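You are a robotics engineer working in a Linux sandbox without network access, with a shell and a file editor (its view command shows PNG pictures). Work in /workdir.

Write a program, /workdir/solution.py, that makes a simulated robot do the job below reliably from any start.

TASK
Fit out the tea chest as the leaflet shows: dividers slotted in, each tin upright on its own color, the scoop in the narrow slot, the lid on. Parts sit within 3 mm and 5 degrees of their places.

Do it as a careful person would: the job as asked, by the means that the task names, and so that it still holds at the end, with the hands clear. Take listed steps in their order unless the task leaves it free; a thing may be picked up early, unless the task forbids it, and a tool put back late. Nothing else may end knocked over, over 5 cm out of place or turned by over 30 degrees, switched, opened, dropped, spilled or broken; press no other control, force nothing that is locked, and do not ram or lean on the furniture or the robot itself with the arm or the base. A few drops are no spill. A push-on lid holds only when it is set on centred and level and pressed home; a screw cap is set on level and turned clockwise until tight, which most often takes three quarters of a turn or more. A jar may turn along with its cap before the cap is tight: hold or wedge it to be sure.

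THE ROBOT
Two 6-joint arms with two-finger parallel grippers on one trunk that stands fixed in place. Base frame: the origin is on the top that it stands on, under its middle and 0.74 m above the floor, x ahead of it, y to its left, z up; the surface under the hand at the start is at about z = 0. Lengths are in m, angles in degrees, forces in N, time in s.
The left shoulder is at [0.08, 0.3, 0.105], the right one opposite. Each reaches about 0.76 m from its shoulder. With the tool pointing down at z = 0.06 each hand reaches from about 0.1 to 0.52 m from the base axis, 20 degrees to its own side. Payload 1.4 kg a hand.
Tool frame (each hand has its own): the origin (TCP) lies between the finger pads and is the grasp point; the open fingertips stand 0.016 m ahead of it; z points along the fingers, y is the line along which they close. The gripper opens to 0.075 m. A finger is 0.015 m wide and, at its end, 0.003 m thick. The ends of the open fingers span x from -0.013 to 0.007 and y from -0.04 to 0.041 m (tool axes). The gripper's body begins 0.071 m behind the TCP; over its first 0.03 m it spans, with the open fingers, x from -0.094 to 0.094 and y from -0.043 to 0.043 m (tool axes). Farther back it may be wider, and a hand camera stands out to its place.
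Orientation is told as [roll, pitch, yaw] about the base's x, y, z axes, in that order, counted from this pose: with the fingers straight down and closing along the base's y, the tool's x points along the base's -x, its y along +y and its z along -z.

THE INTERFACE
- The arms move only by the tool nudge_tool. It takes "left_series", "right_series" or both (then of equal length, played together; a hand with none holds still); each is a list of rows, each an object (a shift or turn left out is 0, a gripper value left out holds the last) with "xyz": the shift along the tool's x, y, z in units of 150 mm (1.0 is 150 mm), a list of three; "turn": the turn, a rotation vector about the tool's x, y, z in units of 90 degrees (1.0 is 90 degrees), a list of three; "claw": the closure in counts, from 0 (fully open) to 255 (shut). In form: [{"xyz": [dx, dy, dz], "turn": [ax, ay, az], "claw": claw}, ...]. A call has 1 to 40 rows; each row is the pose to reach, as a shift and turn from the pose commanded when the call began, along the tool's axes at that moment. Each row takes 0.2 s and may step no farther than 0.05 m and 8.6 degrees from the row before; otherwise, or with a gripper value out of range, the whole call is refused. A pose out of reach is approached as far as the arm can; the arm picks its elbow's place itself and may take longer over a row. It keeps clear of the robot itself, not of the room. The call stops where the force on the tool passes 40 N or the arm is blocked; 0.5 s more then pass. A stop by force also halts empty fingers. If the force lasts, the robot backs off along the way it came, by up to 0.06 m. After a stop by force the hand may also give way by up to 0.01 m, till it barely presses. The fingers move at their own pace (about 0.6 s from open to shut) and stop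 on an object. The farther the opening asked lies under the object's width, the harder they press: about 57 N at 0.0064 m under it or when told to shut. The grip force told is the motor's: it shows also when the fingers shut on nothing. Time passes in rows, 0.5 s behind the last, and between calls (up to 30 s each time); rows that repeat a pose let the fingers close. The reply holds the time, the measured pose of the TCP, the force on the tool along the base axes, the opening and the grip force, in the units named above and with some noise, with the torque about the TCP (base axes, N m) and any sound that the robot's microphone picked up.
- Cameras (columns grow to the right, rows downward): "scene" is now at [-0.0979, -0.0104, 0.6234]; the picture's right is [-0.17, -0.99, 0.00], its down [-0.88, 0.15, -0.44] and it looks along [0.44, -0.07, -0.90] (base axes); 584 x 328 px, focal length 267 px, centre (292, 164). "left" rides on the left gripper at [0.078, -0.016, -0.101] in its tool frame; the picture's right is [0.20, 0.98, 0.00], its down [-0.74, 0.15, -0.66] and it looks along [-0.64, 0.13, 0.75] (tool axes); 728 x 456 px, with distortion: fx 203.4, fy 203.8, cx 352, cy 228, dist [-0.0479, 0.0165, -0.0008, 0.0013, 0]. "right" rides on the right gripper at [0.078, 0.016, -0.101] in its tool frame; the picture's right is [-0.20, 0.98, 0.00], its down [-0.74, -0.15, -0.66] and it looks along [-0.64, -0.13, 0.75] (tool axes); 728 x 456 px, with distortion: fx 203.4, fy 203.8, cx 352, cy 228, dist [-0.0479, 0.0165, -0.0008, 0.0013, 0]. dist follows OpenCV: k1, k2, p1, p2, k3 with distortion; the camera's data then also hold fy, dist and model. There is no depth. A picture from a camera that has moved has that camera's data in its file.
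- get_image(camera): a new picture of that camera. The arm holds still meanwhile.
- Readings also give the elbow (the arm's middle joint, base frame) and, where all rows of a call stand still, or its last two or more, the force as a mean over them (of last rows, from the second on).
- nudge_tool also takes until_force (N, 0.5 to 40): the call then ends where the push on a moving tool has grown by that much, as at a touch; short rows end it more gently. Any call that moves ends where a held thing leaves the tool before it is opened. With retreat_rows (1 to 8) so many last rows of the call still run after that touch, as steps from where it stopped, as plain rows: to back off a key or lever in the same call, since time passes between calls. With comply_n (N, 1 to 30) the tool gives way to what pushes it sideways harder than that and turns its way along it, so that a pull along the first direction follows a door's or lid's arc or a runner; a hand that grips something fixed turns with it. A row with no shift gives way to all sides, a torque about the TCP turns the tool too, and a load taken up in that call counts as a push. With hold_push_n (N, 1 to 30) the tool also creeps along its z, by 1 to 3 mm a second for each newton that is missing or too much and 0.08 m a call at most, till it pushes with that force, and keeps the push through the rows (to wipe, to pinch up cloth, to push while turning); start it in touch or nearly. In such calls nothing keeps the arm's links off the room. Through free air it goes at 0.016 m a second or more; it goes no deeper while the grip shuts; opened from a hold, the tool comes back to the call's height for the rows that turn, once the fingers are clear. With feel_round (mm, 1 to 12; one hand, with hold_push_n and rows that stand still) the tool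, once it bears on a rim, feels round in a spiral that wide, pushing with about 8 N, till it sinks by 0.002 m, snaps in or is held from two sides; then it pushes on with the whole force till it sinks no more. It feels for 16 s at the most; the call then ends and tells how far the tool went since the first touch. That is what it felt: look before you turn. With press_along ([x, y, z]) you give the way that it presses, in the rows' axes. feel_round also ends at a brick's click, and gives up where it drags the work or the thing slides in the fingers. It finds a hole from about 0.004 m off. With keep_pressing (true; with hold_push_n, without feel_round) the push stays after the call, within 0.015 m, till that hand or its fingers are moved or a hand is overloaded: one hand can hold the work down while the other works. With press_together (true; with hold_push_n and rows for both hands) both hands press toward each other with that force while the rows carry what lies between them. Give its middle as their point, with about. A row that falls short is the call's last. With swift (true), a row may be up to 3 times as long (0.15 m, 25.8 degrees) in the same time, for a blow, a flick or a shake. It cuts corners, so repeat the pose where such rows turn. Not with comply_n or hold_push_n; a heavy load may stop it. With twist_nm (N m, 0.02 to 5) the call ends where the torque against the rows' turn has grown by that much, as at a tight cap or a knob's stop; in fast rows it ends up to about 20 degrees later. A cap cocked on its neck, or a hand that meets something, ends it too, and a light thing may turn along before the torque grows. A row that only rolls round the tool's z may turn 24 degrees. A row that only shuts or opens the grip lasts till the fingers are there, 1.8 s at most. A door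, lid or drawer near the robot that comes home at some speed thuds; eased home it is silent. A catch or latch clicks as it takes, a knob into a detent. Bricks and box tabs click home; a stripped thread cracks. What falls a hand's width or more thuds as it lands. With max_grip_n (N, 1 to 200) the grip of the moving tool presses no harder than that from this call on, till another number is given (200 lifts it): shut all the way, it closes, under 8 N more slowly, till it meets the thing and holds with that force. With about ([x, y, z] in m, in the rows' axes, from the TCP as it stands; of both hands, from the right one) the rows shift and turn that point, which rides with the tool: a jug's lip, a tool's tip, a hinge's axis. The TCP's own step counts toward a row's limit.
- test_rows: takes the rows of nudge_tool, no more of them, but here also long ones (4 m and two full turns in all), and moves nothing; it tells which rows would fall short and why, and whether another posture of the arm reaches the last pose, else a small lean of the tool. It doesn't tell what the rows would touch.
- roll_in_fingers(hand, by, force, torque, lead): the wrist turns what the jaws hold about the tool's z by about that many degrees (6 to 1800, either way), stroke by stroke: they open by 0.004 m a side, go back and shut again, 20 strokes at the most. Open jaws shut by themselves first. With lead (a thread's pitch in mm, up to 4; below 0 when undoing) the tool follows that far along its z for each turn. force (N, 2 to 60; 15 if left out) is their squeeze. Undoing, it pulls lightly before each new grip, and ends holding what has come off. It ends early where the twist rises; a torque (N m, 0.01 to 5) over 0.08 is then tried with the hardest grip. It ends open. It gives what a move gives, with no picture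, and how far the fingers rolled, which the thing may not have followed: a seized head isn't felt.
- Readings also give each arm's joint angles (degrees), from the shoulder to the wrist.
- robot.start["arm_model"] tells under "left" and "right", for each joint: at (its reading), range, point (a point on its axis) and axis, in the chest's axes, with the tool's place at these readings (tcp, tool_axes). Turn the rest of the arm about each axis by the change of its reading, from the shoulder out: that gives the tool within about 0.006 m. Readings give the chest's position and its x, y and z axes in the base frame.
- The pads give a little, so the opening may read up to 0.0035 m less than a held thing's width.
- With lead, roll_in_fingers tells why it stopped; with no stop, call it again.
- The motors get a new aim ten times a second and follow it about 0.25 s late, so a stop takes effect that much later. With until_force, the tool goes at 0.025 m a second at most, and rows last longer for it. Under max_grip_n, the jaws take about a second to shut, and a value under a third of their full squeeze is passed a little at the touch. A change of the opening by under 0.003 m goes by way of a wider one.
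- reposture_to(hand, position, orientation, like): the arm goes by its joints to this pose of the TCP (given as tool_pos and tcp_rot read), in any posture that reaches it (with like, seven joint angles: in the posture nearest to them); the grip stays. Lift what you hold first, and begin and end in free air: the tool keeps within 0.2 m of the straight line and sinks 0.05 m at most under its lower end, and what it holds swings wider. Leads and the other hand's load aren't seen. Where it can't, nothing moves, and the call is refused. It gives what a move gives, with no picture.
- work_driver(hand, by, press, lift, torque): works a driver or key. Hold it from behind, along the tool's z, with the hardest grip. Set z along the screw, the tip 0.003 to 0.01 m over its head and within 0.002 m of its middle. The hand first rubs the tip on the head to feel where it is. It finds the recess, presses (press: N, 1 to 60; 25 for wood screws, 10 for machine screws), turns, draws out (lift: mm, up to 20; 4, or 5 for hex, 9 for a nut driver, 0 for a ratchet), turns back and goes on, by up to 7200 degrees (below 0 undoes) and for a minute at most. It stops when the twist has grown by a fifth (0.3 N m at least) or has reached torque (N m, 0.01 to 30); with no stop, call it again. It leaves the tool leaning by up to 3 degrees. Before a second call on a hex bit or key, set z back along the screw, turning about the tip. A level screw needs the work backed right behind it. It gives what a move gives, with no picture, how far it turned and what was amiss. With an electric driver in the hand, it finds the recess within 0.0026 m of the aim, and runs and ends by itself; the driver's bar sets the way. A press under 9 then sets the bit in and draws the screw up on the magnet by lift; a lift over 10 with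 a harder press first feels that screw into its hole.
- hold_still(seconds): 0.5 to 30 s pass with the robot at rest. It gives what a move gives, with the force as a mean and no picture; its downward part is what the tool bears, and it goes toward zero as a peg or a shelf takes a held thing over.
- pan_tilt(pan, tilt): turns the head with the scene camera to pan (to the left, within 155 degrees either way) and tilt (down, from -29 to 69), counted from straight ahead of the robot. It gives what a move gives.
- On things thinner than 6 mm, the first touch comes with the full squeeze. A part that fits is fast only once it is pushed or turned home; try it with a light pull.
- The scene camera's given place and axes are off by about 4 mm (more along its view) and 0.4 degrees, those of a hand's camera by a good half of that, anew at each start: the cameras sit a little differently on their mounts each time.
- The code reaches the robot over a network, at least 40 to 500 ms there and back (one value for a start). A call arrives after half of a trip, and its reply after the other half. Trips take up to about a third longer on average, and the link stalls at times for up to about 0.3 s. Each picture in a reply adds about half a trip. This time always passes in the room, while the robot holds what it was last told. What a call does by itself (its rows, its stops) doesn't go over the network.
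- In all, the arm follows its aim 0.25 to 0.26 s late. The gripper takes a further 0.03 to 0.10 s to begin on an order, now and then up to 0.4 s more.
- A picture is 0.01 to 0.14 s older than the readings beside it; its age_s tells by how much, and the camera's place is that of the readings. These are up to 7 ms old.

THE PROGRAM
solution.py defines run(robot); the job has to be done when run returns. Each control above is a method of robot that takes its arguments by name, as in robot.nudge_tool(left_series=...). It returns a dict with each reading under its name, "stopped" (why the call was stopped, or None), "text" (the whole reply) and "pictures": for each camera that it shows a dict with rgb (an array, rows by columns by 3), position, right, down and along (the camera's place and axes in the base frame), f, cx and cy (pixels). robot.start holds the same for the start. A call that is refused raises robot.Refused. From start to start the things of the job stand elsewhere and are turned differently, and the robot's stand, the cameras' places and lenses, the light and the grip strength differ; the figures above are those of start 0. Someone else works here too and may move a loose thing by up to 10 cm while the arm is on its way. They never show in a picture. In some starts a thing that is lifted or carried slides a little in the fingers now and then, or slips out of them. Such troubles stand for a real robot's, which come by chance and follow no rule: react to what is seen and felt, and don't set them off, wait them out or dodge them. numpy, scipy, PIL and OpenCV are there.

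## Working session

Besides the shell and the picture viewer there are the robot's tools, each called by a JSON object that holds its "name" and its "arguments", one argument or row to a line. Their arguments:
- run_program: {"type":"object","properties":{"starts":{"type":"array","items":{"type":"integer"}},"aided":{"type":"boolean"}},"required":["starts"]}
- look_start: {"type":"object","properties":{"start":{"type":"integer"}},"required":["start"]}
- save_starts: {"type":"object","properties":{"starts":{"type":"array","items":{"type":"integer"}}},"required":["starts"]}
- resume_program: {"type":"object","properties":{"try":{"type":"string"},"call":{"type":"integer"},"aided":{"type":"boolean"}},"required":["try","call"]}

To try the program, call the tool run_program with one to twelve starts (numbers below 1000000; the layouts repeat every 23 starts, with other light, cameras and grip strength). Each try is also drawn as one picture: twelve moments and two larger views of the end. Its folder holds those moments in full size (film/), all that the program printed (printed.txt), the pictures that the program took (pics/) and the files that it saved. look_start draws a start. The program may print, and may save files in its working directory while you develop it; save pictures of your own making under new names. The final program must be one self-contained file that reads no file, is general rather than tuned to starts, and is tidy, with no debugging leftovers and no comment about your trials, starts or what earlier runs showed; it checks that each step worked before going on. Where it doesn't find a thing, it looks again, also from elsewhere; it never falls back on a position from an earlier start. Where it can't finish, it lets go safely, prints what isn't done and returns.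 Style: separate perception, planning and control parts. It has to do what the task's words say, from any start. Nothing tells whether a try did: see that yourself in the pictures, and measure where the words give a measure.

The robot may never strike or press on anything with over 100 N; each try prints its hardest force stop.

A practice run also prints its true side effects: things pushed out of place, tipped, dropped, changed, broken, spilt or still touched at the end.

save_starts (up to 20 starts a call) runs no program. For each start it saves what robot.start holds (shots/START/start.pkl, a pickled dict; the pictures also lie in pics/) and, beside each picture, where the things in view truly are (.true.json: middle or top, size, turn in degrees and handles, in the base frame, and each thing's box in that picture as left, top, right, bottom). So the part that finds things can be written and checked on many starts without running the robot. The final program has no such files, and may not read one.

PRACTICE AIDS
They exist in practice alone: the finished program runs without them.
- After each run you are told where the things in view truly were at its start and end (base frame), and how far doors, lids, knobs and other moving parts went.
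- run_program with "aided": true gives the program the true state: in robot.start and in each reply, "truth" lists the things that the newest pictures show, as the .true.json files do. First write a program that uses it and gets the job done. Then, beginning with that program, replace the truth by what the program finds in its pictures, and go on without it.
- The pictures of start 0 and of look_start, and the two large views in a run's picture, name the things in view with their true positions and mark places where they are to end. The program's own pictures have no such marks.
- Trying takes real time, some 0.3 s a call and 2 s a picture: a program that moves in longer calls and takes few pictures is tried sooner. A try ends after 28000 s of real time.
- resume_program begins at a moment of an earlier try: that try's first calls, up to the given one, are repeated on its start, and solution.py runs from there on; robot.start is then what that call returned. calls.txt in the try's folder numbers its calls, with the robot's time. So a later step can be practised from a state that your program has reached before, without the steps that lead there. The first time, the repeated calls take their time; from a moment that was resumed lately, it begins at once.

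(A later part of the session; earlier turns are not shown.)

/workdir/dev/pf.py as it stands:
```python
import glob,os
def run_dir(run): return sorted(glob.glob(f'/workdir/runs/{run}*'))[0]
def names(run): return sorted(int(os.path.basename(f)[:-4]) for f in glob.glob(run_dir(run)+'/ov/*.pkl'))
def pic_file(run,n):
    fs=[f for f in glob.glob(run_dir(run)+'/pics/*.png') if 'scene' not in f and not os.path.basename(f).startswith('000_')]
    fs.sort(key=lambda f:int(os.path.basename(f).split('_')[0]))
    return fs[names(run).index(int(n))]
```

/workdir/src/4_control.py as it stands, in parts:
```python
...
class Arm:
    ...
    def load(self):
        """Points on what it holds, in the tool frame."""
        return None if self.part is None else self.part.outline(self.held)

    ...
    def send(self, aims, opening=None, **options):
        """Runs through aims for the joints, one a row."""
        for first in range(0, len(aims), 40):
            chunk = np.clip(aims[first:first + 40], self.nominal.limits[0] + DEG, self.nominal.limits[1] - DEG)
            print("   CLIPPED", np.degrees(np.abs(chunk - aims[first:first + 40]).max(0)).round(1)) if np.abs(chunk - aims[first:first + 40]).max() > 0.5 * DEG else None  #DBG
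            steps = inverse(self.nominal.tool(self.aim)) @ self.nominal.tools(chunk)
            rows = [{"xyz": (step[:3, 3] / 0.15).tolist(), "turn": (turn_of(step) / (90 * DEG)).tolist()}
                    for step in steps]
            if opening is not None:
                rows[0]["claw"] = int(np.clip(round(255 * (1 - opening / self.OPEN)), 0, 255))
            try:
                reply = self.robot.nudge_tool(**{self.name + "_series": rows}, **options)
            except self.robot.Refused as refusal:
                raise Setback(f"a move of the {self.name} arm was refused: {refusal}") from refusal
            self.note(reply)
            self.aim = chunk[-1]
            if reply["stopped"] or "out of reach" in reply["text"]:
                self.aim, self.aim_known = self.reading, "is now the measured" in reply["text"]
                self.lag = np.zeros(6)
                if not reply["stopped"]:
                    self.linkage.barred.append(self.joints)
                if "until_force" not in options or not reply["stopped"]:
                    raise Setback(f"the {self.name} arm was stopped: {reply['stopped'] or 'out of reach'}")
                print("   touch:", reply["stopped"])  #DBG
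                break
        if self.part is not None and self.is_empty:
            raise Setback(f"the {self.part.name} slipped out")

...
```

```bash
cd /workdir; cat src/3_planning.py; cat dev/exp_div.py
```

```text
# ======================================================================================
# Planning
# ======================================================================================

CLEAR_HEIGHT = 0.077      # over all loose things, wherever they stand
RELEASE = 0.004       # the fingers open by this much to let go in the chest
AWKWARD = 2.0      # the cost of a move from which a better one is sought

Leg = namedtuple("Leg", "side start end")
Grasp = namedtuple("Grasp", "cost tool")


class Linkage:
    """Kinematics of the left (side 1) or right (side -1) arm.  Its joints are the swing, the
    shoulder, the elbow, and the wrist's pitch, yaw and roll; arrays hold one posture a row."""

    UPPER, FORE, CRANK, LINK = 0.264, 0.25224, 13.76 * DEG, 0.074
    TIP = np.array([0.044, 0, 0.1664])

    def __init__(self, side):
        self.side = side
        self.base = np.array([0.06, 0.3 * side, 0.105])
        self.limits = np.radians([[-135, -80, 28, -88, -88, -118], [135, 110, 165, 88, 88, 118]])
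        self.parked = self.aloft(128 * DEG * side)
        self.barred = []      # postures beyond which the robot wouldn't go

    @staticmethod
    def aloft(swing):
        """A posture in which the arm can swing over everything on the table."""
        return np.r_[swing, np.radians([24, 54, 72, 0, 0])]

    def skeleton(self, joints):
        """The places of shoulder, elbow, wrist and the hand's root."""
        swing, shoulder, elbow, pitch = joints.T[:4, :, None]
        out = np.cos(swing) * X + np.sin(swing) * Y
        places = [self.base + 0.02 * out]
        for length, angle in ((self.UPPER, shoulder), (self.FORE, shoulder + elbow - self.CRANK),
                              (self.LINK, shoulder + elbow + pitch)):
            places.append(places[-1] + length * (np.sin(angle) * out + np.cos(angle) * Z))
        return places

    def tools(self, joints):
        wrist = np.column_stack([joints[:, 1:4].sum(1), joints[:, 4:]])
        rotation = (Rotation.from_euler("z", joints[:, :1]) * Rotation.from_euler("YXZ", wrist)).as_matrix()
        tools = np.tile(np.eye(4), (len(joints), 1, 1))
        tools[:, :3, :3] = rotation
        tools[:, :3, 3] = self.skeleton(joints)[3] + rotation @ self.TIP
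        return tools

    def postures(self, tools):
        root = tools[:, :3, 3] - tools[:, :3, :3] @ self.TIP - self.base
        swing = np.arctan2(root[:, 1], root[:, 0])
        wrist = turn(-swing[:, None] * Z) @ tools[:, :3, :3]
        slope = np.arctan2(wrist[:, 0, 2], wrist[:, 2, 2]) % (2 * np.pi)
        out = np.hypot(root[:, 0], root[:, 1]) - 0.02 - self.LINK * np.sin(slope)
        up = root[:, 2] - self.LINK * np.cos(slope)
        bend = np.arccos(np.clip((out ** 2 + up ** 2 - self.UPPER ** 2 - self.FORE ** 2)
                                 / (2 * self.UPPER * self.FORE), -1, 1))
        shoulder = np.arctan2(out, up) - np.arctan2(self.FORE * np.sin(bend),
                                                    self.UPPER + self.FORE * np.cos(bend))
        elbow = bend + self.CRANK
        return np.column_stack([swing, shoulder, elbow, slope - shoulder - elbow,
                                -np.arcsin(np.clip(wrist[:, 1, 2], -1, 1)),
                                np.arctan2(wrist[:, 1, 0], wrist[:, 1, 1])])

    def tool(self, joints):
        return self.tools(joints[None])[0]

    def posture(self, tool):
        return self.postures(tool[None])[0]

    def bodies(self, joints, opening):
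        """The corner points of convex bodies that enclose the arm."""
        places = [self.base - 0.06 * Z] + [place[0] for place in self.skeleton(joints[None])]
        ball = np.vstack([circle(0.044, 0, 8), circle(0.03, 0.034, 6), circle(0.03, -0.034, 6)])
        hand = finger_pieces(opening) + [corners(solid) for solid in (HAND_BODY, HAND_MOTOR, HAND_CAMERA)]
        return ([np.vstack([a + ball, b + ball]) for a, b in zip(places, places[1:])]
                + [carry(self.tool(joints), points) for points in hand])

    def leeway(self, joints):
        """How far the joints stay from the ends of their ranges."""
        return np.minimum(joints - self.limits[0], self.limits[1] - joints).min(-1)

    def raised(self, joints, height):
        """The posture with the tool that much higher, pitched outward if it has to be."""
        tools = np.tile(shifted(self.tool(joints), height * Z), (20, 1, 1))
        axis = np.sin(joints[0]) * X - np.cos(joints[0]) * Y
        tools[:, :3, :3] = turn(np.arange(20)[:, None] * 3 * DEG * axis) @ tools[:, :3, :3]
        options = self.postures(tools)
        fine = self.leeway(options) > min(5 * DEG, self.leeway(joints) - DEG)
        return options[fine.argmax()] if fine.any() else joints - [0, height / 0.5, 0, 0, 0, 0]


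def distance_to(obstacles, points):
    """How far points are from the nearest block (up to 0.1).  An obstacle is a pose with blocks."""
    flat = points.reshape(-1, 3)
    result = np.full(len(flat), 0.1)
    for frame, blocks in obstacles:
        local = carry(inverse(frame), flat)
        near = np.flatnonzero(((local > (blocks[:, :3] - blocks[:, 3:6]).min(0) - 0.07)
                               & (local < (blocks[:, :3] + blocks[:, 3:6]).max(0) + 0.07)).all(1))
        excess = np.abs(local[near, None] - blocks[:, :3]) - blocks[:, 3:6]
        flank = excess[..., :2] + blocks[:, 6:]
        flank = np.linalg.norm(np.maximum(flank, 0), axis=-1) + np.minimum(flank.max(-1), 0) - blocks[:, 6]
        gap = np.hypot(np.maximum(flank, 0), np.maximum(excess[..., 2], 0))
        gap += np.minimum(np.maximum(flank, excess[..., 2]), 0)
        result[near] = np.minimum(result[near], gap.min(1))
    return result.reshape(points.shape[:-1])


def spread_over(tools, points):
    """Points of the tool frame at each of several tool poses."""
    return points @ tools[:, :3, :3].transpose(0, 2, 1) + tools[:, None, :3, 3]


def distance_to_line(start, end, points):
    """For each row, how near its points come to the line between its two ends."""
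    way, points = (end - start)[:, None], points - start[:, None]
    shares = np.clip((points * way).sum(2) / (way * way).sum(2), 0, 1)
    return np.linalg.norm(points - shares[..., None] * way, axis=2).min(1)


def clearances(linkage, joints, opening, obstacles, load=None):
    """For each posture, the free room round the fingers and round the rest of the arm.  A load
    (points in the tool frame) counts with the fingers."""
    tools, obstacles = linkage.tools(joints), obstacles + TRUNK
    shoulder, elbow, wrist, root = linkage.skeleton(joints)
    fingers, body = spread_over(tools, finger_points(opening)), spread_over(tools, HAND_POINTS)
    forearm = np.stack([*np.linspace(elbow, wrist, 9), root], 1)
    rooms = [distance_to(obstacles, body).min(1), body[..., 2].min(1) - 0.02,
             distance_to(obstacles, forearm).min(1) - ARM_RADIUS,
             distance_to_line(shoulder, elbow, body) - ARM_RADIUS,
             3 * (distance_to_line(shoulder, elbow, fingers) - KEEP_OFF),
             3 * distance_to(KEEP_OUT, np.hstack([fingers, body])).min(1)]
    if load is not None:
        fingers = np.hstack([fingers, spread_over(tools, load)])
    return distance_to(obstacles, fingers).min(1), np.min(rooms, 0)


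def grasp_options(linkage, frame, turns, grips, opening, rise, obstacles):
    """For each grip, the cheapest way to hold a part at a pose and to come and go from above.
    The part looks the same after each of the turns.  A way that can't be taken costs infinity."""
    tools = np.array([frame @ upright(yaw=yaw) for yaw in turns])[:, None] @ grips
    low = tools.reshape(-1, 4, 4)
    high = low.copy()
    high[:, 2, 3] += rise
    joints = linkage.postures(np.vstack([low, high])).reshape(2, -1, 6)
    leeway = linkage.leeway(joints).min(0)
    cost = np.full(len(low), np.inf)
    fine = np.flatnonzero(leeway > 2.5 * DEG)
    if len(fine):
        fingers, body = (room.reshape(2, -1).min(0) for room in
                         clearances(linkage, joints[:, fine].reshape(-1, 6), opening, obstacles))
        cost[fine] = np.where((fingers < -0.0015) | (body < 0.003), np.inf,
                              4 * ramp(leeway[fine], 11 * DEG, 2.5 * DEG) ** 2
                              + 6 * ramp(fingers, 0.008, 0) ** 2 + 5 * ramp(body, 0.03, 0) ** 2
                              + 0.1 * joints[0, fine, 5] ** 2 + 0.5 * joints[0, fine, 4] ** 2
                              + ramp(joints[0, fine, 2], 60 * DEG, 30 * DEG))
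    for posture in linkage.barred:
        cost += 4 * ramp(np.abs(joints - posture).max(2).min(0), 14 * DEG, 4 * DEG)
    cost = cost.reshape(len(turns), len(grips))
    return [Grasp(cost[best, i], tools[best, i]) for i, best in enumerate(cost.argmin(0))]


class Planner:
    """Chooses arms, grips and paths among the things of a workplace."""

    def __init__(self, workplace, linkages, is_bare):
        self.workplace, self.linkages, self.is_bare = workplace, linkages, is_bare

    def is_hemmed_in(self, part):
        return part in self.workplace.chest.contents and isinstance(part, (Tin, Scoop))

    def opening(self, part):
        """How wide the fingers come to a part where it now stands."""
        return part.width + RELEASE if self.is_hemmed_in(part) else part.opening

    def table_options(self, side, part, frame, grips, turns=None):
        """The ways to take a part from, or set it down at, a place."""
        return grasp_options(self.linkages[side], frame, turns or part.turns, grips,
                             self.opening(part), part.rise, self.workplace.obstacles(part))

    def seat_options(self, side, part, grips):
        """The ways to set a part into its place in the chest.  A hand that leans far has a poor view."""
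        options = grasp_options(self.linkages[side], self.workplace.chest.pose @ part.seat, part.turns, grips,
                                part.width + RELEASE, part.depth + 0.012, self.workplace.obstacles(part))
        return [Grasp(cost + 6 * ramp(-np.arcsin(tool[2, 0]), 16 * DEG, 36 * DEG), tool) for cost, tool in options]

    def free_spots(self, part):
        """Places between the arms where a part can be set down, the roomiest first."""
        obstacles, spots = self.workplace.obstacles(part) + TRUNK, []
        for x, y, _ in grid(np.arange(0.12, 0.47, 0.04), np.arange(-0.42, 0.2, 0.04), [0]):
            for yaw in [0] if isinstance(part, Tin) else np.radians(range(0, 360 // len(part.turns), 30)):
                outline = part.outline(upright(x, y, 0, yaw))
                room = distance_to(obstacles, outline).min()
                if room > 0.02 and self.is_bare(outline * [1, 1, 0]):
                    spots.append((min(room, 0.05) - 0.03 * np.hypot(x - 0.28, y), upright(x, y, 0, yaw)))
        spots = [spot for _, spot in sorted(spots, key=lambda entry: -entry[0])]
        return spots[::max(1, len(spots) // 60)]

    @staticmethod
    def best_leg(costs, starts, ends):
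        """The least cost of a move between two sets of options, with its arm and both tool poses."""
        cost, side, i = min((starts[side][i].cost + ends[side][i].cost + costs[i], side, i)
                            for side in starts for i in range(len(costs)))
        return cost, side, starts[side][i].tool, ends[side][i].tool

    def next_leg(self, part, holder=None, held=None):
        """The next move of a part, which the arm on one side may already hold: to the chest (its
        end is then None), or first to a tool pose over the table, to be taken anew from there."""
        if holder is None:
            grips, costs = part.grips, part.grip_costs
            starts = {side: self.table_options(side, part, part.pose, grips) for side in self.linkages}
        else:
            grips, costs, starts = inverse(held)[None], [0], {holder: [Grasp(0, None)]}
        least, side, start, _ = self.best_leg(costs, starts, {side: self.seat_options(side, part, grips)
                                                              for side in starts})
        leg = Leg(side, start, None)
        ends = {side: self.seat_options(side, part, part.grips) for side in self.linkages}
        floor = min(option.cost for options in ends.values() for option in options) + part.relay_cost
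        if least > floor + (AWKWARD if holder is None else 2 * AWKWARD):
            for spot in self.free_spots(part):
                first, side, start, end = self.best_leg(costs, starts, {
                    side: self.table_options(side, part, spot, grips) for side in starts})
                if first + floor < least:
                    here = {side: self.table_options(side, part, spot, part.grips) for side in self.linkages}
                    cost = first + self.best_leg(part.grip_costs, here, ends)[0] + part.relay_cost
                    if cost < least:
                        least, leg = cost, Leg(side, start, end)
                    if least < floor + AWKWARD:
                        break
        print("  plan", part.name, leg.side, "relay" if leg.end is not None else "", round(least, 2))  #DBG
        if not np.isfinite(least):
            raise Setback(f"no arm can bring the {part.name} to its place")
        return leg

    def resting_place(self, side, part, held):
        """A tool pose at which a held part can be left on the table."""
        best = min((self.table_options(side, part, spot, inverse(held)[None])[0] for spot in self.free_spots(part)),
                   key=lambda option: option.cost, default=Grasp(np.inf, None))
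        if not np.isfinite(best.cost):
            raise Setback(f"there is no room to set the {part.name} down")
        return best.tool

    def is_clear(self, side, joints, opening, load=None, skip=None):
        linkage = self.linkages[side]
        room = clearances(linkage, joints[None], opening, self.workplace.obstacles(skip), load)
        return linkage.leeway(joints) > 2 * DEG and np.min(room) > 0.012

    def detours(self, linkage, start, goal):
        """Chains of postures from start to goal, each with its cost: ever higher and more arched,
        with the swing keeping pace with the other joints, leading them or trailing them."""
        for height, arch in ((0, 0), (0.025, 0), (0.05, 0), (0.05, 8), (0.08, 0), (0.08, 10),
                             (0.12, 10), (0.12, 22), (0.16, 30)):
            a, b = (linkage.raised(end, height) if height else end for end in (start, goal))
            for swings in ((0.25, 0.75), (0.9, 1.0), (0.0, 0.1))[:3 if height > 0.03 else 1]:
                between = a + np.column_stack([swings, np.outer([0.25, 0.75], np.ones(5))]) * (b - a)
                between[:, 1] -= arch * DEG
                yield 0.01 * height + 0.0001 * arch, [start, a, *between, b, goal]

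    def path(self, side, start, goal, opening, load=None, skip=None):
        """Postures that lead from start to goal, no higher than it takes to stay clear."""
        linkage, obstacles = self.linkages[side], self.workplace.obstacles(skip)
        if linkage.leeway(goal) < -2 * DEG:
            raise Setback("a place is out of the arm's reach")
        low = np.vstack([finger_points(opening)[:16], HAND_POINTS, np.zeros((0, 3)) if load is None else load])
        options = []
        tried = []  #DBG
        for cost, chain in self.detours(linkage, start, goal):
            joints = paced(linkage, chain, 0.012)
            tools = linkage.tools(joints)
            room = np.minimum(*clearances(linkage, joints, opening, obstacles, load))
            heights = spread_over(tools, low)[..., 2].min(1)
            wanted_room, wanted_height = 0.022, CLEAR_HEIGHT
            for end in (0, -1):
                way = tools[:, :3, 3] - tools[end, :3, 3]
                wanted_room = np.minimum(wanted_room, room[end] - 0.002 + 0.3 * np.linalg.norm(way, axis=1))
                wanted_height = np.minimum(wanted_height, heights[end] - 0.008 + 2 * np.hypot(*way.T[:2]))
            lack = max(0, (wanted_room - room).max(), 0.2 * (wanted_height - heights).max())
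            lack += linkage.leeway(joints).min() < 0 or joints[:, 1].min() < min(-35 * DEG, start[1], goal[1])
            options.append((lack + cost, joints))
            tried.append(round(lack * 1000))  #DBG
            if not lack:
                break
        print("  path merit", tried, np.degrees(start).round(), np.degrees(goal).round()) if lack else None  #DBG
        return min(options, key=lambda option: option[0])[1]


def paced(linkage, postures, stride):
    """Postures along a chain of postures, a stride apart or less, that start and end gently."""
    postures = np.asarray(postures)
    marks = np.linspace(0, len(postures) - 1, max(80, 4 * len(postures)))
    dense = np.column_stack([np.interp(marks, np.arange(len(postures)), joint) for joint in postures.T])
    travel = np.linalg.norm(np.diff(linkage.tools(dense)[:, :3, 3], axis=0), axis=1) / stride
    change = np.diff(dense, axis=0)
    turning = np.abs(np.column_stack([change[:, 0], change[:, 1:4].sum(1), change[:, 4:]])).sum(1) / (8 * DEG)
    effort = np.r_[0, np.cumsum(np.max([travel, turning, np.abs(change).max(1) / (8 * DEG)], 0) + 1e-9)]
    steps = np.r_[0, 0.5, np.ones(max(0, int(np.ceil(effort[-1] - 1)))), 0.5]
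    shares = np.cumsum(steps) / steps.sum()
    return np.column_stack([np.interp(shares * effort[-1], effort, joint) for joint in dense.T])
"""experiment: variants of the divider's entry"""
import debug, lib
from lib import *
def slanted(self, near, far, along=0.0, across=0.0, wag=0.0, roll=0.0):
    half = self.part.half_length
    slant = pose(turn(np.arcsin((far - near) / (2 * half)) * Y), [half + along, across, self.part.depth + near])
    return (self.seen @ self.seat @ upright(half) @ upright(yaw=wag / (2*half)) @ upright(-half) @ slant @ upright(-half) @ pose(turn(roll*X)) @ inverse(self.arm.held))
def feel(self, stages, cycles, rows, sign=1):
    shares = np.linspace(0, 1, rows + 1)[1:]
    steps = np.column_stack([np.interp(shares, np.array(stages)[:, 0], column) for column in np.array(stages).T[1:]])
    steps[:, 3:5] *= sign*np.sin(2 * np.pi * cycles * shares)[:, None]
    self.arm.weave([slanted(self,*step[:5],step[6]) for step in steps], steps[:, 5:6] * (self.seen @ self.seat)[:3, 0], carry(self.arm.held, self.part.half_length * X))
def flip(self):
    self.seat=self.seat@upright(yaw=np.pi); self.arm.held=self.arm.held@upright(yaw=np.pi)
def lee(self): return np.degrees(self.arm.linkage.leeway(self.arm.linkage.posture(slanted(self,0.006,0.024,-0.007))))
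def attempt(self,v,sign):
    dip,back,push=0.008,0.007,1.35
    self.line_up(lambda: slanted(self,0.006, 0.024, -back))
    if v['n']==0:
        feel(self,[(0.0, 0.006, 0.024, -back, 0, 0, 0,0), (0.15, -dip, 0.012, -back, 0, 0, 0,0),(0.35, -dip, 0.012, 0, 0.002, 0, 0.3 * push,0), (0.8, -dip, 0.012, 0, 0.009, 0, push,0),(0.95, -dip, 0.012, 0, 0, 0, push,0)], 4, 40,sign)
    else:
        feel(self,[(0.0, 0.006, 0.024, -back, 0, 0, 0,0), (0.15, -dip, 0.012, -back, 0, 0, 0,0),(0.3, -dip, 0.012, 0, 0.006, 0, 0.5 * push,0), (0.55, -dip, 0.012, 0, 0.01, 0, 0.7*push,0),(0.8, -dip, 0.012, 0, 0.008, 0, push,0),(0.95, -dip, 0.012, 0, 0, 0, push,0)], 3, 40,sign)
    self.glance()
    near = carry(self.offset(), self.part.half_length * X) - self.part.half_length * X
    print("   near end", (near * 1000).round(1), np.degrees(turn_of(self.offset())).round(1))
    if abs(near[0])>0.0028 or near[2] > self.part.depth - 0.003: return 'N'
    w,r=v['w'],v['r']*DEG
    if v['f']==0:
        feel(self,[(0.0, -dip, 0.012, 0, 0, 0, push,0), (0.15, -dip, 0.002, 0, 0, 0.002, push,0),(0.75, -dip, -0.004, 0, 0, 0.0052, push,0), (0.95, -0.008, -0.008, 0, 0, 0, 0,0)], 4, 40,sign)
    else:
        feel(self,[(0.0, -dip, 0.012, 0, 0, 0, push,0), (0.1, -dip, 0.003, 0, 0, w, push,r),(0.8, -dip, -0.004, 0, 0, w, push,r), (0.95, -0.008, -0.007, 0, 0, 0, 0,0)], v['c'], v['rows'],sign)
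    return '+' if self.has_sunk(self.part.depth - 0.008) else 'F'
V={'A':dict(n=0,f=0,w=0,r=0),'B':dict(n=1,f=1,w=0.009,r=0,c=3,rows=40),'C':dict(n=1,f=1,w=0.007,r=0,c=4,rows=80),'D':dict(n=0,f=1,w=0.007,r=4,c=3,rows=40)}
def insert(self):
    self.arm.close_in(self.goal(self.part.depth + 0.022)); self.look()
    n=(16 if self.part.name.startswith('long') else 8) if not getattr(self.part,'tested',0) else 0
    self.part.tested=1
    for k in range(n+6):
        name='ABCD'[k%4] if k<n else 'CBD'[k%3]
        if k%4==0: flip(self)
        if lee(self)<2: flip(self)
        c0=self.chest.pose; l=lee(self)
        r=attempt(self,V[name],1 if k%16<8 else -1)
        print('RESULT',self.part.name[:5],name,r,'cam' if self.arm.held[0,0]>0 else 'REV',round(l),'chest',round(gap_between(c0,self.chest.pose)[0]*1000,1),round(gap_between(c0,self.chest.pose)[1]/DEG,1))
        if k>=n and r=='+' and self.go_down(): return
        self.lift_out()
    raise BadGrip('no')
def main(robot):
    DividerFitting.insert=insert
    job=Job(robot); w=job.workplace
    job.find([job.chest,w.lid,w.rest,*w.tins,w.scoop])
    for p in w.dividers[:2]:
        print('==',p.name); job.fit_in(p)
```

```bash
cd /workdir/dev; cat lib.py harness.py debug.py sm.sh ed.py wrapper.py; sed -n 1,22p ../src/2b_eyes.py; ls ../runs/042* | head -30
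```

```text
"""dev: load the src parts as one module namespace"""
import glob, sys, types, pickle, json
sys.path.insert(0,'/workdir/dev')
def source(): return ''.join(l for f in sorted(glob.glob('/workdir/src/*.py')) for l in open(f) if '#DBG' not in l)
_ns={}
for _f in sorted(glob.glob('/workdir/src/*.py')): exec(compile(open(_f).read(),_f,'exec'),globals())
from harness import load
from pf import pic_file, names, run_dir
np.set_printoptions(precision=3,suppress=True,linewidth=200)
def read_pose(r,h): return pose(Rotation.from_euler('xyz',r[h+'_tcp_rot'],degrees=True).as_matrix()@TOOL_DOWN,r[h+'_tool_pos'])
def true_pose(t): return upright(t['centre'][0],t['centre'][1],t['foot_top_z'][0],t['yaw']*DEG)
def run_views(d):
    L=load(d); fs=[f for f in sorted(glob.glob(d+'/pics/*.png'),key=lambda f:int(f.split('/')[-1].split('_')[0])) if not f.split('/')[-1].startswith('000_')]
    out=[]; last=None; i=0
    for n,name,kw,r in L:
        if name=='note': continue
        if 'left_tool_pos' in r: last=r
        if name=='get_image':
            c=kw['camera']; p=dict(r['pictures'][c]); p['rgb']=cv2.imread(fs[i])[:,:,::-1].copy(); v=View(p); v.name=fs[i].split('/')[-1][:-4]; v.cam=c; v.state=last; v.truth=r.get('truth'); v.pic=p; v.n=n
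            if c!='scene': v.tool=read_pose(last,c); v.block_hand(v.tool,last[c+'_width'])
            out.append(v); i+=1
    return out
def overlay(v,items,scale=2,crop=None,blocked=None,gamma=1.0):
    im=(255*(v.pic['rgb'][:,:,::-1]/255.)**gamma).astype(np.uint8); im=cv2.resize(im,None,fx=scale,fy=scale,interpolation=cv2.INTER_CUBIC)
    b=v.blocked if blocked is None else blocked
    cs,_=cv2.findContours(cv2.resize(b,im.shape[1::-1],interpolation=cv2.INTER_NEAREST),cv2.RETR_LIST,cv2.CHAIN_APPROX_SIMPLE); cv2.drawContours(im,cs,-1,(255,128,0),1)
    allp=[]
    for shape,T in items:
        e=shape.edges[~hidden_by(shape.solids,shape.edges[:,:3],carry(inverse(T),v.pose[:3,3]))]; e=np.vstack([e,lump_outlines(v,shape,T)]); e=e[v.shows(carry(T,e[:,:3]),b)]
        if not len(e): continue
        f,n,c=match_edges(v,e,T,1.5); u=v.pixels(carry(T,e[:,:3])); r=((u-f)*n).sum(1); allp.append(u)
        for p,x,k in zip(u,r,c):
            x0,y0=((p+0.5)*scale-0.5).round().astype(int); cv2.circle(im,(int(x0),int(y0)),1+(scale>3),(0,255,0) if abs(x)<0.7 and k>0.03 else (0,0,255),-1)
    if crop and allp:
        u=np.vstack(allp); c=(u.min(0)+u.max(0))/2; x0=int(np.clip(c[0]-crop[0]/2,0,v.size[0]-crop[0])*scale); y0=int(np.clip(c[1]-crop[1]/2,0,v.size[1]-crop[1])*scale); im=im[y0:y0+int(crop[1]*scale),x0:x0+int(crop[0]*scale)]
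    elif crop: im=im[:int(crop[1]*scale),:int(crop[0]*scale)]
    im=im[::-1,::-1].copy() if v.cam!='scene' else im.copy()
    cv2.putText(im,v.name,(4,14),0,0.5,(0,255,255)); return im
def tile(ims,cols,out):
    ims=list(ims)
    while len(ims)%cols: ims.append(np.zeros_like(ims[0]))
    cv2.imwrite(out,np.vstack([np.hstack(ims[i:i+cols]) for i in range(0,len(ims),cols)]))
def shot(i,c):
    s=pickle.load(open(f'/workdir/shots/{i}/start.pkl','rb')); v=View(s['pictures'][c]); v.pic=s['pictures'][c]; v.cam=c; v.name=f'{i}{c}'; v.state=s
    v.truth=json.load(open(f'/workdir/shots/{i}/pics/000_{c}.true.json'))['things']
    if c!='scene': v.tool=read_pose(s,c)
    return v
def multi(v,shape,guess,spread,n=12,seed=0,**kw):
    rng=np.random.default_rng(seed); best=None
    for k in range(n):
        f=fit_shape(v,shape,guess,spread,start=rng.normal(size=6)*np.array(spread)*0.6*(k>0),**kw)
        if best is None or f.points>best.points: best=f
    return best
def all_things(i):
    out=[]
    for c in ('scene','left','right'):
        for t in json.load(open(f'/workdir/shots/{i}/pics/000_{c}.true.json'))['things']:
            if not any(u['name']==t['name'] and u['centre']==t['centre'] for u in out): out.append(t)
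    return out
def fill_truth(w,things):
    names={'tea chest':w.chest,'tea scoop':w.scoop,'tea chest lid':w.lid}
    for t in w.tins: names[t.name.replace(' tin',' tea tin')]=t
    for t in things:
        if t['name'] in names: names[t['name']].move_to(true_pose(t))
        if t['name']=='long divider': w.rest.move_to(true_pose(t)@inverse(upright(0,REST_PITCH,REST_TOP)))
        if t['name']=='leaflet' and abs(t['centre'][1])<0.4 and not w.leaflets: w.leaflets=[Leaflet()]; w.leaflets[0].pose=upright(t['centre'][0]-0.0965,t['centre'][1])

def replay(run,n):
    """eyes, arm, view as they were when hand picture n was taken"""
    d=run_dir(run)
    eyes,side,p=pickle.load(open(f'{d}/ov/{n:03d}.pkl','rb')); arm=eyes.arms[side]
    p['rgb']=cv2.imread(pic_file(run,n))[:,:,::-1].copy()
    for a,b in zip(eyes.workplace.parts,Workplace().parts):
        for k,x in b.__dict__.items():
            if k not in('pose','contents','measured','refuted'): setattr(a,k,x)
    w=eyes.workplace
    for a in (w.chest,w.rest,*w.parts): a.__dict__.setdefault('measured',None)
    v=View(p); v.pic=p; v.cam=arm.name; v.name=f'{run}:{n}'; v.items=[]; v.pose=arm.tool@eyes.mounts[side]; v.block_hand(arm.tool,arm.width)
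    return eyes,arm,v
import pickle, time, numpy as np
class Spy:
    """Wraps the robot and records every call."""
    def __init__(s,robot):
        s._r=robot; s.start=robot.start; s.Refused=robot.Refused
        s._f=open('log.pkl','wb'); s._n=0; s._dump('start',{},robot.start)
    def _dump(s,name,kw,r):
        r=dict(r); r['pictures']={c:{k:v for k,v in p.items() if k!='rgb'} for c,p in r.get('pictures',{}).items()}
        pickle.dump((s._n,name,kw,r),s._f); s._f.flush()
    def note(s,tag,data):
        pickle.dump((s._n,'note',tag,data),s._f); s._f.flush()
    def __getattr__(s,name):
        f=getattr(s._r,name)
        def g(**kw):
            s._n+=1
            if s._n>620: raise RuntimeError('dev cap')
            r=f(**kw); s._dump(name,kw,r)
            for l in r.get('text','').split('\n'):
                if any(w in l.lower() for w in ('sound','heard','stopped','reach','left the')): print(f'  !! {s._n}',l[:200])
            return r
        return g
def load(d):
    out=[]
    with open(d+'/log.pkl','rb') as f:
        while True:
            try: out.append(pickle.load(f))
            except EOFError: return out
"""dev wrapper: runs the src program with logging and overlays"""
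import lib, time, traceback, os, pickle
from lib import *
from harness import Spy
def go(robot, main=None):
    out0=sys.stdout; sys.stdout=open("trace.txt","w",buffering=1)
    spy=Spy(robot); os.makedirs('ov',exist_ok=True); t0=time.time()
    pic0=Eyes.picture
    def picture(self,camera):
        p=self.robot.get_image(camera=camera)['pictures'][camera]; v=View(p); v.pic=p; v.cam=camera; v.name=f'{spy._n:03d}'; v.items=[]; return v
    Eyes.picture=picture
    last={}
    hv0=Eyes.hand_view
    def hand_view(self,arm):
        v=hv0(self,arm); rs=[o.robot for o in (self,*self.arms.values())]
        for o in (self,*self.arms.values()): o.robot=None
        ov,self.overview=self.overview,None
        pickle.dump((self,arm.side,{k:x for k,x in v.pic.items() if k!='rgb'}),open(f'ov/{v.name}.pkl','wb'))
        self.overview=ov
        for o in (self,*self.arms.values()): o.robot=spy
        return v
    Eyes.hand_view=hand_view
    def flush():
        v=last.pop('v',None)
        if v is not None and v.items:
            cv2.imwrite(f'ov/{v.name}.jpg',overlay(v,v.items,2,blocked=v.blocked),[1,88])
    def add(v,shape,T):
        if last.get('v') is not v: flush()
        last['v']=v; v.items.append((shape,T))
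    m0=Eyes.measure
    def measure(self,view,thing,reach):
        f=m0(self,view,thing,reach); add(view,thing.shape,f.pose@np.eye(4)); view.items[-1]=(thing.shape,inverse(view.pose)@f.pose)
        d=inverse(thing.pose)@f.pose
        print(f'    [{view.name}] {thing.name} r{reach} sup {f.support:.2f} n {f.points} d',(d[:3,3]*1000).round(1),np.degrees(turn_of(d)).round(1)); return f
    Eyes.measure=measure
    w0=Eyes.locate_within
    def locate_within(self,view,*a):
        if last.get('v') is not view: flush()
        last['v']=view; return w0(self,view,*a)
    Eyes.locate_within=locate_within
    h0=Eyes.locate_held
    def locate_held(self,arm,view,*a,**k):
        try: return h0(self,arm,view,*a,**k)
        finally: add(view,arm.part.shape,inverse(view.pose)@arm.tool@arm.held)
    Eyes.locate_held=locate_held
    ov0=overlay
    def flush():
        v=last.pop('v',None)
        if v is not None and v.items:
            cv2.imwrite(f'ov/{v.name}.jpg',ov0(v,[(s,v.pose@T) for s,T in v.items],2),[1,88])
    try: (main or lib.run)(spy)
    except Exception: traceback.print_exc(file=sys.stdout)
    flush(); print("real time",round(time.time()-t0)); sys.stdout=out0

def resumed(robot,run,n):
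    """the job as it was when hand picture n was taken"""
    eyes,arm,v=replay(run,n)
    job=Job.__new__(Job); job.eyes=eyes; job.workplace=eyes.workplace; job.chest=eyes.workplace.chest; job.arms=eyes.arms
    for o in (eyes,*eyes.arms.values()): o.robot=robot
    job.planner=Planner(job.workplace,{s:a.linkage for s,a in eyes.arms.items()},lambda p: eyes.overview is None or eyes.is_bare(p))
    robot.start={'pictures':{arm.name:v.pic for arm in eyes.arms.values()}}
    return job,arm
#!/bin/bash
# summary of runs: sm.sh 037
for d in /workdir/runs/$1*; do echo "--- $(basename $d)"; awk '/^==/{p=$2" "$3} /SETBACK|Stopped|Trace|Error|!!|While|MOVED|blind|touch|path merit/{print "   ",p,":",substr($0,1,110)} /PLACED/{s=$0; gsub(/[\[\]]/," ",s); split(s,a," "); o=o sprintf(" %.1f",sqrt(a[2]^2+a[3]^2))} /relay/{r++} /real time/{t=$3} END{print "   placed:",o,"| relays",r,"| real",t}' $d/trace.txt | uniq -c | head -${2:-14}; done
def sub(f,a,b):
    f='/workdir/src/'+f; s=open(f).read(); assert s.count(a)==1,(f,s.count(a),a); open(f,'w').write(s.replace(a,b))
def between(f,a,b,new):
    f='/workdir/src/'+f; s=open(f).read(); assert s.count(a)==1,(f,s.count(a),a); i=s.index(a); j=s.index(b,i+1) if b else len(s); open(f,'w').write(s[:i]+new+s[j:])
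import sys; sys.path.insert(0,'/workdir/dev')
import debug
def run(robot): debug.go(robot)


TABLE_AREA = ((0.0, 0.72), (-0.78, 0.75))

# Ways in which a part may have moved in the fingers: along the tool's x and z, and in pitch.
SWINGS = [(0, 0, pitch) for pitch in (0, 3, -3, 7, -7, 12, -12, 18, -18, 25, -25, 33, -33, 42, -42)]
SLIDES = [(0, 0, 0), (0, 0.005, 0), (0, 0, 7), (0, 0, -7), (0.005, 0, 0), (-0.005, 0, 0), (0, -0.004, 0),
          (0, 0.005, 7), (0, 0.005, -7), (0, 0.01, 0), (0, 0, 14), (0, 0, -14)]
# How far a thing may be from its supposed pose if it stands on the table.
STANDING = [0.004, 0.004, 0.0001, 0.05 * DEG, 0.05 * DEG, 2 * DEG]
UPRIGHT = [0.006, 0.006, 0.0015, 0.4 * DEG, 0.4 * DEG, 2 * DEG]
FREELY = [0.006, 0.006, 0.006, 2 * DEG, 2 * DEG, 2 * DEG]
ROUGHLY = [0.004, 0.004, 0.0005, 0.2 * DEG, 0.2 * DEG, 4 * DEG]
# Shifts that help a fit off edges which only look like the right ones.
STEPS = [(0, 0), (0.007, 0), (-0.007, 0), (0.014, 0), (-0.014, 0), (0, 0.007), (0, -0.007)]


def around(frame, reach):
    return [(middle - reach, middle + reach) for middle in frame[:2, 3]]


def merit(fit):
../runs/042_start116:
calls.txt
film
film.png
log.pkl
ov
pics
printed.txt
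solution.py
trace.txt

../runs/042_start123:
calls.txt
film
film.png
log.pkl
ov
pics
printed.txt
solution.py
trace.txt

../runs/042_start126:
calls.txt
film
film.png
log.pkl
ov
pics
printed.txt
```

```bash
cd /workdir/dev; cat t52.py; cat > t53.py <<'E'
import lib,glob,re,collections
from lib import *
c=collections.Counter(); ex={}
for d in sorted(glob.glob('/workdir/runs/03[5-9]*')+glob.glob('/workdir/runs/04*')):
    try: L=load(d)
    except Exception: continue
    for n,name,kw,r in L:
        if name=='nudge_tool' and (r['stopped'] or 'reach' in r['text']):
            t=r['text']; lines=[l for l in t.split('\n') if not re.match(r'^(time_s|left_|right_|chest|head)',l)]
            k=re.sub(r'-?[\d.]+','#',' | '.join(lines)); c[k]+=1; ex[k]=(d[-12:],n)
for k,v in c.most_common(): print(v,ex[k],k[:700])
E
python3 t53.py
```

```text
"""lag of the joints against gravity torque"""
from lib import *
for d in sorted(glob.glob('/workdir/runs/038*'))+sorted(glob.glob('/workdir/runs/042*')):
  L=load(d); calls={n:(nm,kw) for n,nm,kw,r in L if nm!='note'}
  R={1:[],-1:[]}
  for f in sorted(glob.glob(d+'/ov/*.pkl')):
    n=int(f[-7:-4])
    e,s,p=pickle.load(open(f,'rb')); a=e.arms[s]
    if not a.heading.any() or a.tool[2,3]<0.045 or (a.part is not None and (a.tool@a.held)[2,3]<0.05): continue
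    sh,el,wr,ro=a.nominal.skeleton(a.reading[None]); tip=(ro[0]+a.nominal.tool(a.reading)[:3,3])/2
    r=np.hypot(*(tip-sh[0])[:2]); re=r-np.hypot(*(el[0]-sh[0])[:2])*np.sign(a.reading[1])
    R[s].append(np.r_[r,re,a.heading,np.degrees(a.aim-a.reading)])
  for s in R:
    A=np.array(R[s])
    if len(A)<25: continue
    out=[]
    for j,col in ((1,0),(2,1),(3,None)):
        F=np.column_stack([np.ones(len(A)),A[:,2+j]]+([A[:,col]-0.3] if col is not None else []))
        c=np.linalg.lstsq(F,A[:,8+j],rcond=None)[0]; res=A[:,8+j]-F@c
        out.append(f'j{j} {c.round(2)} sd {res.std():.2f} h+{(A[:,2+j]>0).mean():.1f}')
    print(d[-12:],s,len(A),*out)
20 ('/038_start85', 216) left hand out of reach, approached as far as the arm can: row # (row #: the arm would meet the robot's body; short by # m and # degrees) | left joints allow a turn about the tool's z of: [#, #]
20 ('/038_start91', 260) right hand out of reach, approached as far as the arm can: row # (row #: the arm would meet the robot's body; short by # m and # degrees) | right joints allow a turn about the tool's z of: [#, #]
15 ('/038_start87', 346) left joints allow a turn about the tool's z of: [#, #] | stops so far: #, the hardest at # N | stopped in row # (left hand): the force on the tool passed its limit at # N (the readings are from after the stop); the commanded pose is now the measured one
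12 ('042_start159', 196) right joints allow a turn about the tool's z of: [#, #] | stops so far: #, the hardest at # N | stopped in row # (right hand): the force on the tool passed its limit at # N (the readings are from after the stop); the commanded pose is now the measured one
2 ('/038_start81', 153) left joints allow a turn about the tool's z of: [#, #] | stopped in row # (left hand): the held thing left the tool; the commanded pose is now the measured one
2 ('/038_start87', 76) right joints allow a turn about the tool's z of: [#, #] | stopped in row # (right hand): the force on the tool changed by as much as was asked; the commanded pose now lies on the row's line, as far along as the tool got
2 ('042_start136', 535) right joints allow a turn about the tool's z of: [#, #] | stops so far: #, the hardest at # N | stopped in row # (right hand): the force on the tool changed by as much as was asked; the commanded pose now lies on the row's line, as far along as the tool got
1 ('/037_start76', 586) right joints allow a turn about the tool's z of: [#, #] | stopped in row # (right hand): the held thing left the tool; the commanded pose is now the measured one
1 ('/037_start77', 262) left joints allow a turn about the tool's z of: [#, #] | stopped in row # (left hand): the force on the tool changed by as much as was asked; the commanded pose now lies on the row's line, as far along as the tool got
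1 ('/037_start78', 202) left hand out of reach, approached as far as the arm can: row # (row #: the arm can't take that pose from this posture; short by # m and # degrees) | left joints allow a turn about the tool's z of: [#, #]
1 ('/038_start88', 270) left joints allow a turn about the tool's z of: [#, #] | heard: thud | stopped in row # (left hand): the held thing left the tool; the commanded pose is now the measured one
```

```bash
cd /workdir/dev; cat t51.py; python3 t51.py 042 | cut -c1-170 | head -150
```

```text
import glob,sys,re,collections
tot=collections.defaultdict(str)
for d in sorted(glob.glob(f'/workdir/runs/{sys.argv[1]}*')):
    s=''
    for l in open(d+'/trace.txt'):
        if l.startswith('  seat'): s+='\n    '+l.strip()[4:]+' '
        if 'SETBACK' in l: s+=' {'+l.strip()[8:50]+'} '
        if 'CLIPPED' in l: s+='^'
        if l.startswith('RESULT'):
            t=l.split(); s+=f"{t[2]}{t[3]}{t[4][0]}{'!' if float(t[7])>2 or float(t[8])>1 else ''} "; tot[t[1],t[2],t[4]]+=t[3]
    print(d.split('/')[-1],s)
for k in sorted(tot): print(k,{c:tot[k].count(c) for c in '+NF'})
042_start116 
     [-16.  29.  89.  61.  -1. -32.] A+c B+c CFc D+c AFR B+R! C+R! DFR A+c B+c C+c D+c A+R B+R! C+R! DFR BFc DFc CFc BFc DFR! CFR!  {no} 
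     [-18.  20. 100.  50.  -7. -36.] 
     [-14.  29.  88.  62.  -0. -34.] CNc! BNc! DNc! CNc! B+R D+R  {no} 
     [-18.  20.  99.  51.  -7. -38.] C+c B+c 
     [-21.  31.  85.  60.   4.  49.] A+c B+c C+c D+c A+R B+R C+R D+R D+c 
042_start123 
     [ 61.  28.  90.  64.   0. -23.] A+R B+R C+R D+R! A+c! B+c CFc D+c A+R! B+R! C+R! D+R! A+c B+c C+c D+c B+R 
     [ 48.  20. 102.  58.   0.  55.] AFR B+R C+R D+R A+c B+c C+c D+c D+R 
042_start126 
     [ 47.  37.  73.  65.  -4. -41.] A+R BFR! C+R! D+R! A+c B+c! C+c! DFc AFc ^BNc! ^CNc ^D+c! ^AFc ^BFc ^CFc ^D+c ^B+c! ^^ {the divider rest isn't where it was} 
     [37. 38. 73. 64.  3. 36.] A+c B+c C+c D+c A+R B+R C+R D+R D+c 
042_start133 
     [ 47.  43.  63.  63.  -6. -29.] AFc! BFc CFc ^D+c ^AFc! ^B+c ^CFc ^DFc ^^ {the right arm was stopped: stopped in row } ^
     [ 45.  45.  63.  62.  -7. -36.] ^^ {the right arm was stopped: stopped in row } ^
     [ 45.  44.  64.  62.  -7. -35.] C+c! 
     [-34.  37.  78.  54.  -5. -23.] A+c BFc C+c D+c A+R! B+R! C+R! DNR! D+c 
042_start136 
     [66. 41. 68. 66.  3. 29.] A+c! BFc CFc D+c AFc B+c C+c D+c A+c B+c CFc D+c AFc B+c CFc DFc ^BFc ^DFc ^CFc ^^BFc ^ {the right arm was stopped: stopped in row } ^
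     [66. 42. 67. 66.  4. 31.] CNc BNc DNc C+c! 
     [ 69.  43.  63.  66. -10. -53.] ANc! BNc! CNc! DNc! ANc! BNc! CNc! DNc! DNc! CNc! BNc! DNc! CNc! BNc!  {no} 
     [ 69.  46.  62.  66.  -9. -56.] CNc! BNc! DNc! CNc! BNc! DNc!  {no} 
     [ 69.  45.  63.  65. -10. -56.] CNc BNc DNc CNc BNc DNc  {no}  {the first short divider isn't where it was}  {the fingers missed the first short divider} 
042_start149 
     [ 47.  35.  77.  64.  -3. -41.] A+R B+R! C+R D+R! AFc B+c CFc DFc! AFc B+c C+c D+c! A+c B+c! CFc ^DFc ^BFc ^^^ {the right arm was stopped: stopped in row } 
     [ 45.  37.  75.  64.  -4. -45.] C+c! 
     [35. 36. 77. 61.  3. 33.] ANc BNc! CNc! DNc! ANc! BFc CNc! DNc! D+c! 
042_start156 
     [ 46.  45.  60.  65.  -6. -30.] AFc! B+c CFc DFc AFc ^BFc ^CFc ^DFc ^AFc! ^B+c ^C+c ^DFc ^AFc ^BFc ^^ {the right arm was stopped: stopped in row } ^
     [ 45.  45.  64.  62.  -7. -36.] CNc! BNc! DNc! CNc! B+R! 
     [-33.  36.  80.  53.  -6. -24.] ^AFc! BFc C+c D+c A+R! B+R! CFR! D+R! DFc! C+c 
042_start159 
     [65. 42. 67. 66.  3. 29.] AFc B+c! CFc D+c AFc B+c CFc D+c AFc B+c CFc D+c AFc BFc CFc DFc ^^^^^ {the right arm was stopped: stopped in row } 
     [64. 47. 59. 73.  0. 30.] 
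     [66. 40. 70. 64.  3. 31.] CNc B+c 
     [ 68.  45.  62.  66. -10. -55.] ANc B+c! C+c! D+c! ANR! BNR! CNR! DNc! DNc! C+c! 
('first', 'A', 'REV') {'+': 4, 'N': 1, 'F': 1}
('first', 'A', 'cam') {'+': 4, 'N': 5, 'F': 1}
('first', 'B', 'REV') {'+': 5, 'N': 1, 'F': 0}
('first', 'B', 'cam') {'+': 4, 'N': 9, 'F': 3}
('first', 'C', 'REV') {'+': 4, 'N': 1, 'F': 1}
('first', 'C', 'cam') {'+': 8, 'N': 10, 'F': 0}
('first', 'D', 'REV') {'+': 5, 'N': 1, 'F': 0}
('first', 'D', 'cam') {'+': 10, 'N': 12, 'F': 1}
('long', 'A', 'REV') {'+': 5, 'N': 0, 'F': 1}
('long', 'A', 'cam') {'+': 8, 'N': 0, 'F': 16}
('long', 'B', 'REV') {'+': 8, 'N': 0, 'F': 1}
('long', 'B', 'cam') {'+': 20, 'N': 4, 'F': 11}
('long', 'C', 'REV') {'+': 6, 'N': 0, 'F': 1}
('long', 'C', 'cam') {'+': 10, 'N': 7, 'F': 18}
('long', 'D', 'REV') {'+': 5, 'N': 0, 'F': 3}
('long', 'D', 'cam') {'+': 14, 'N': 3, 'F': 11}
```

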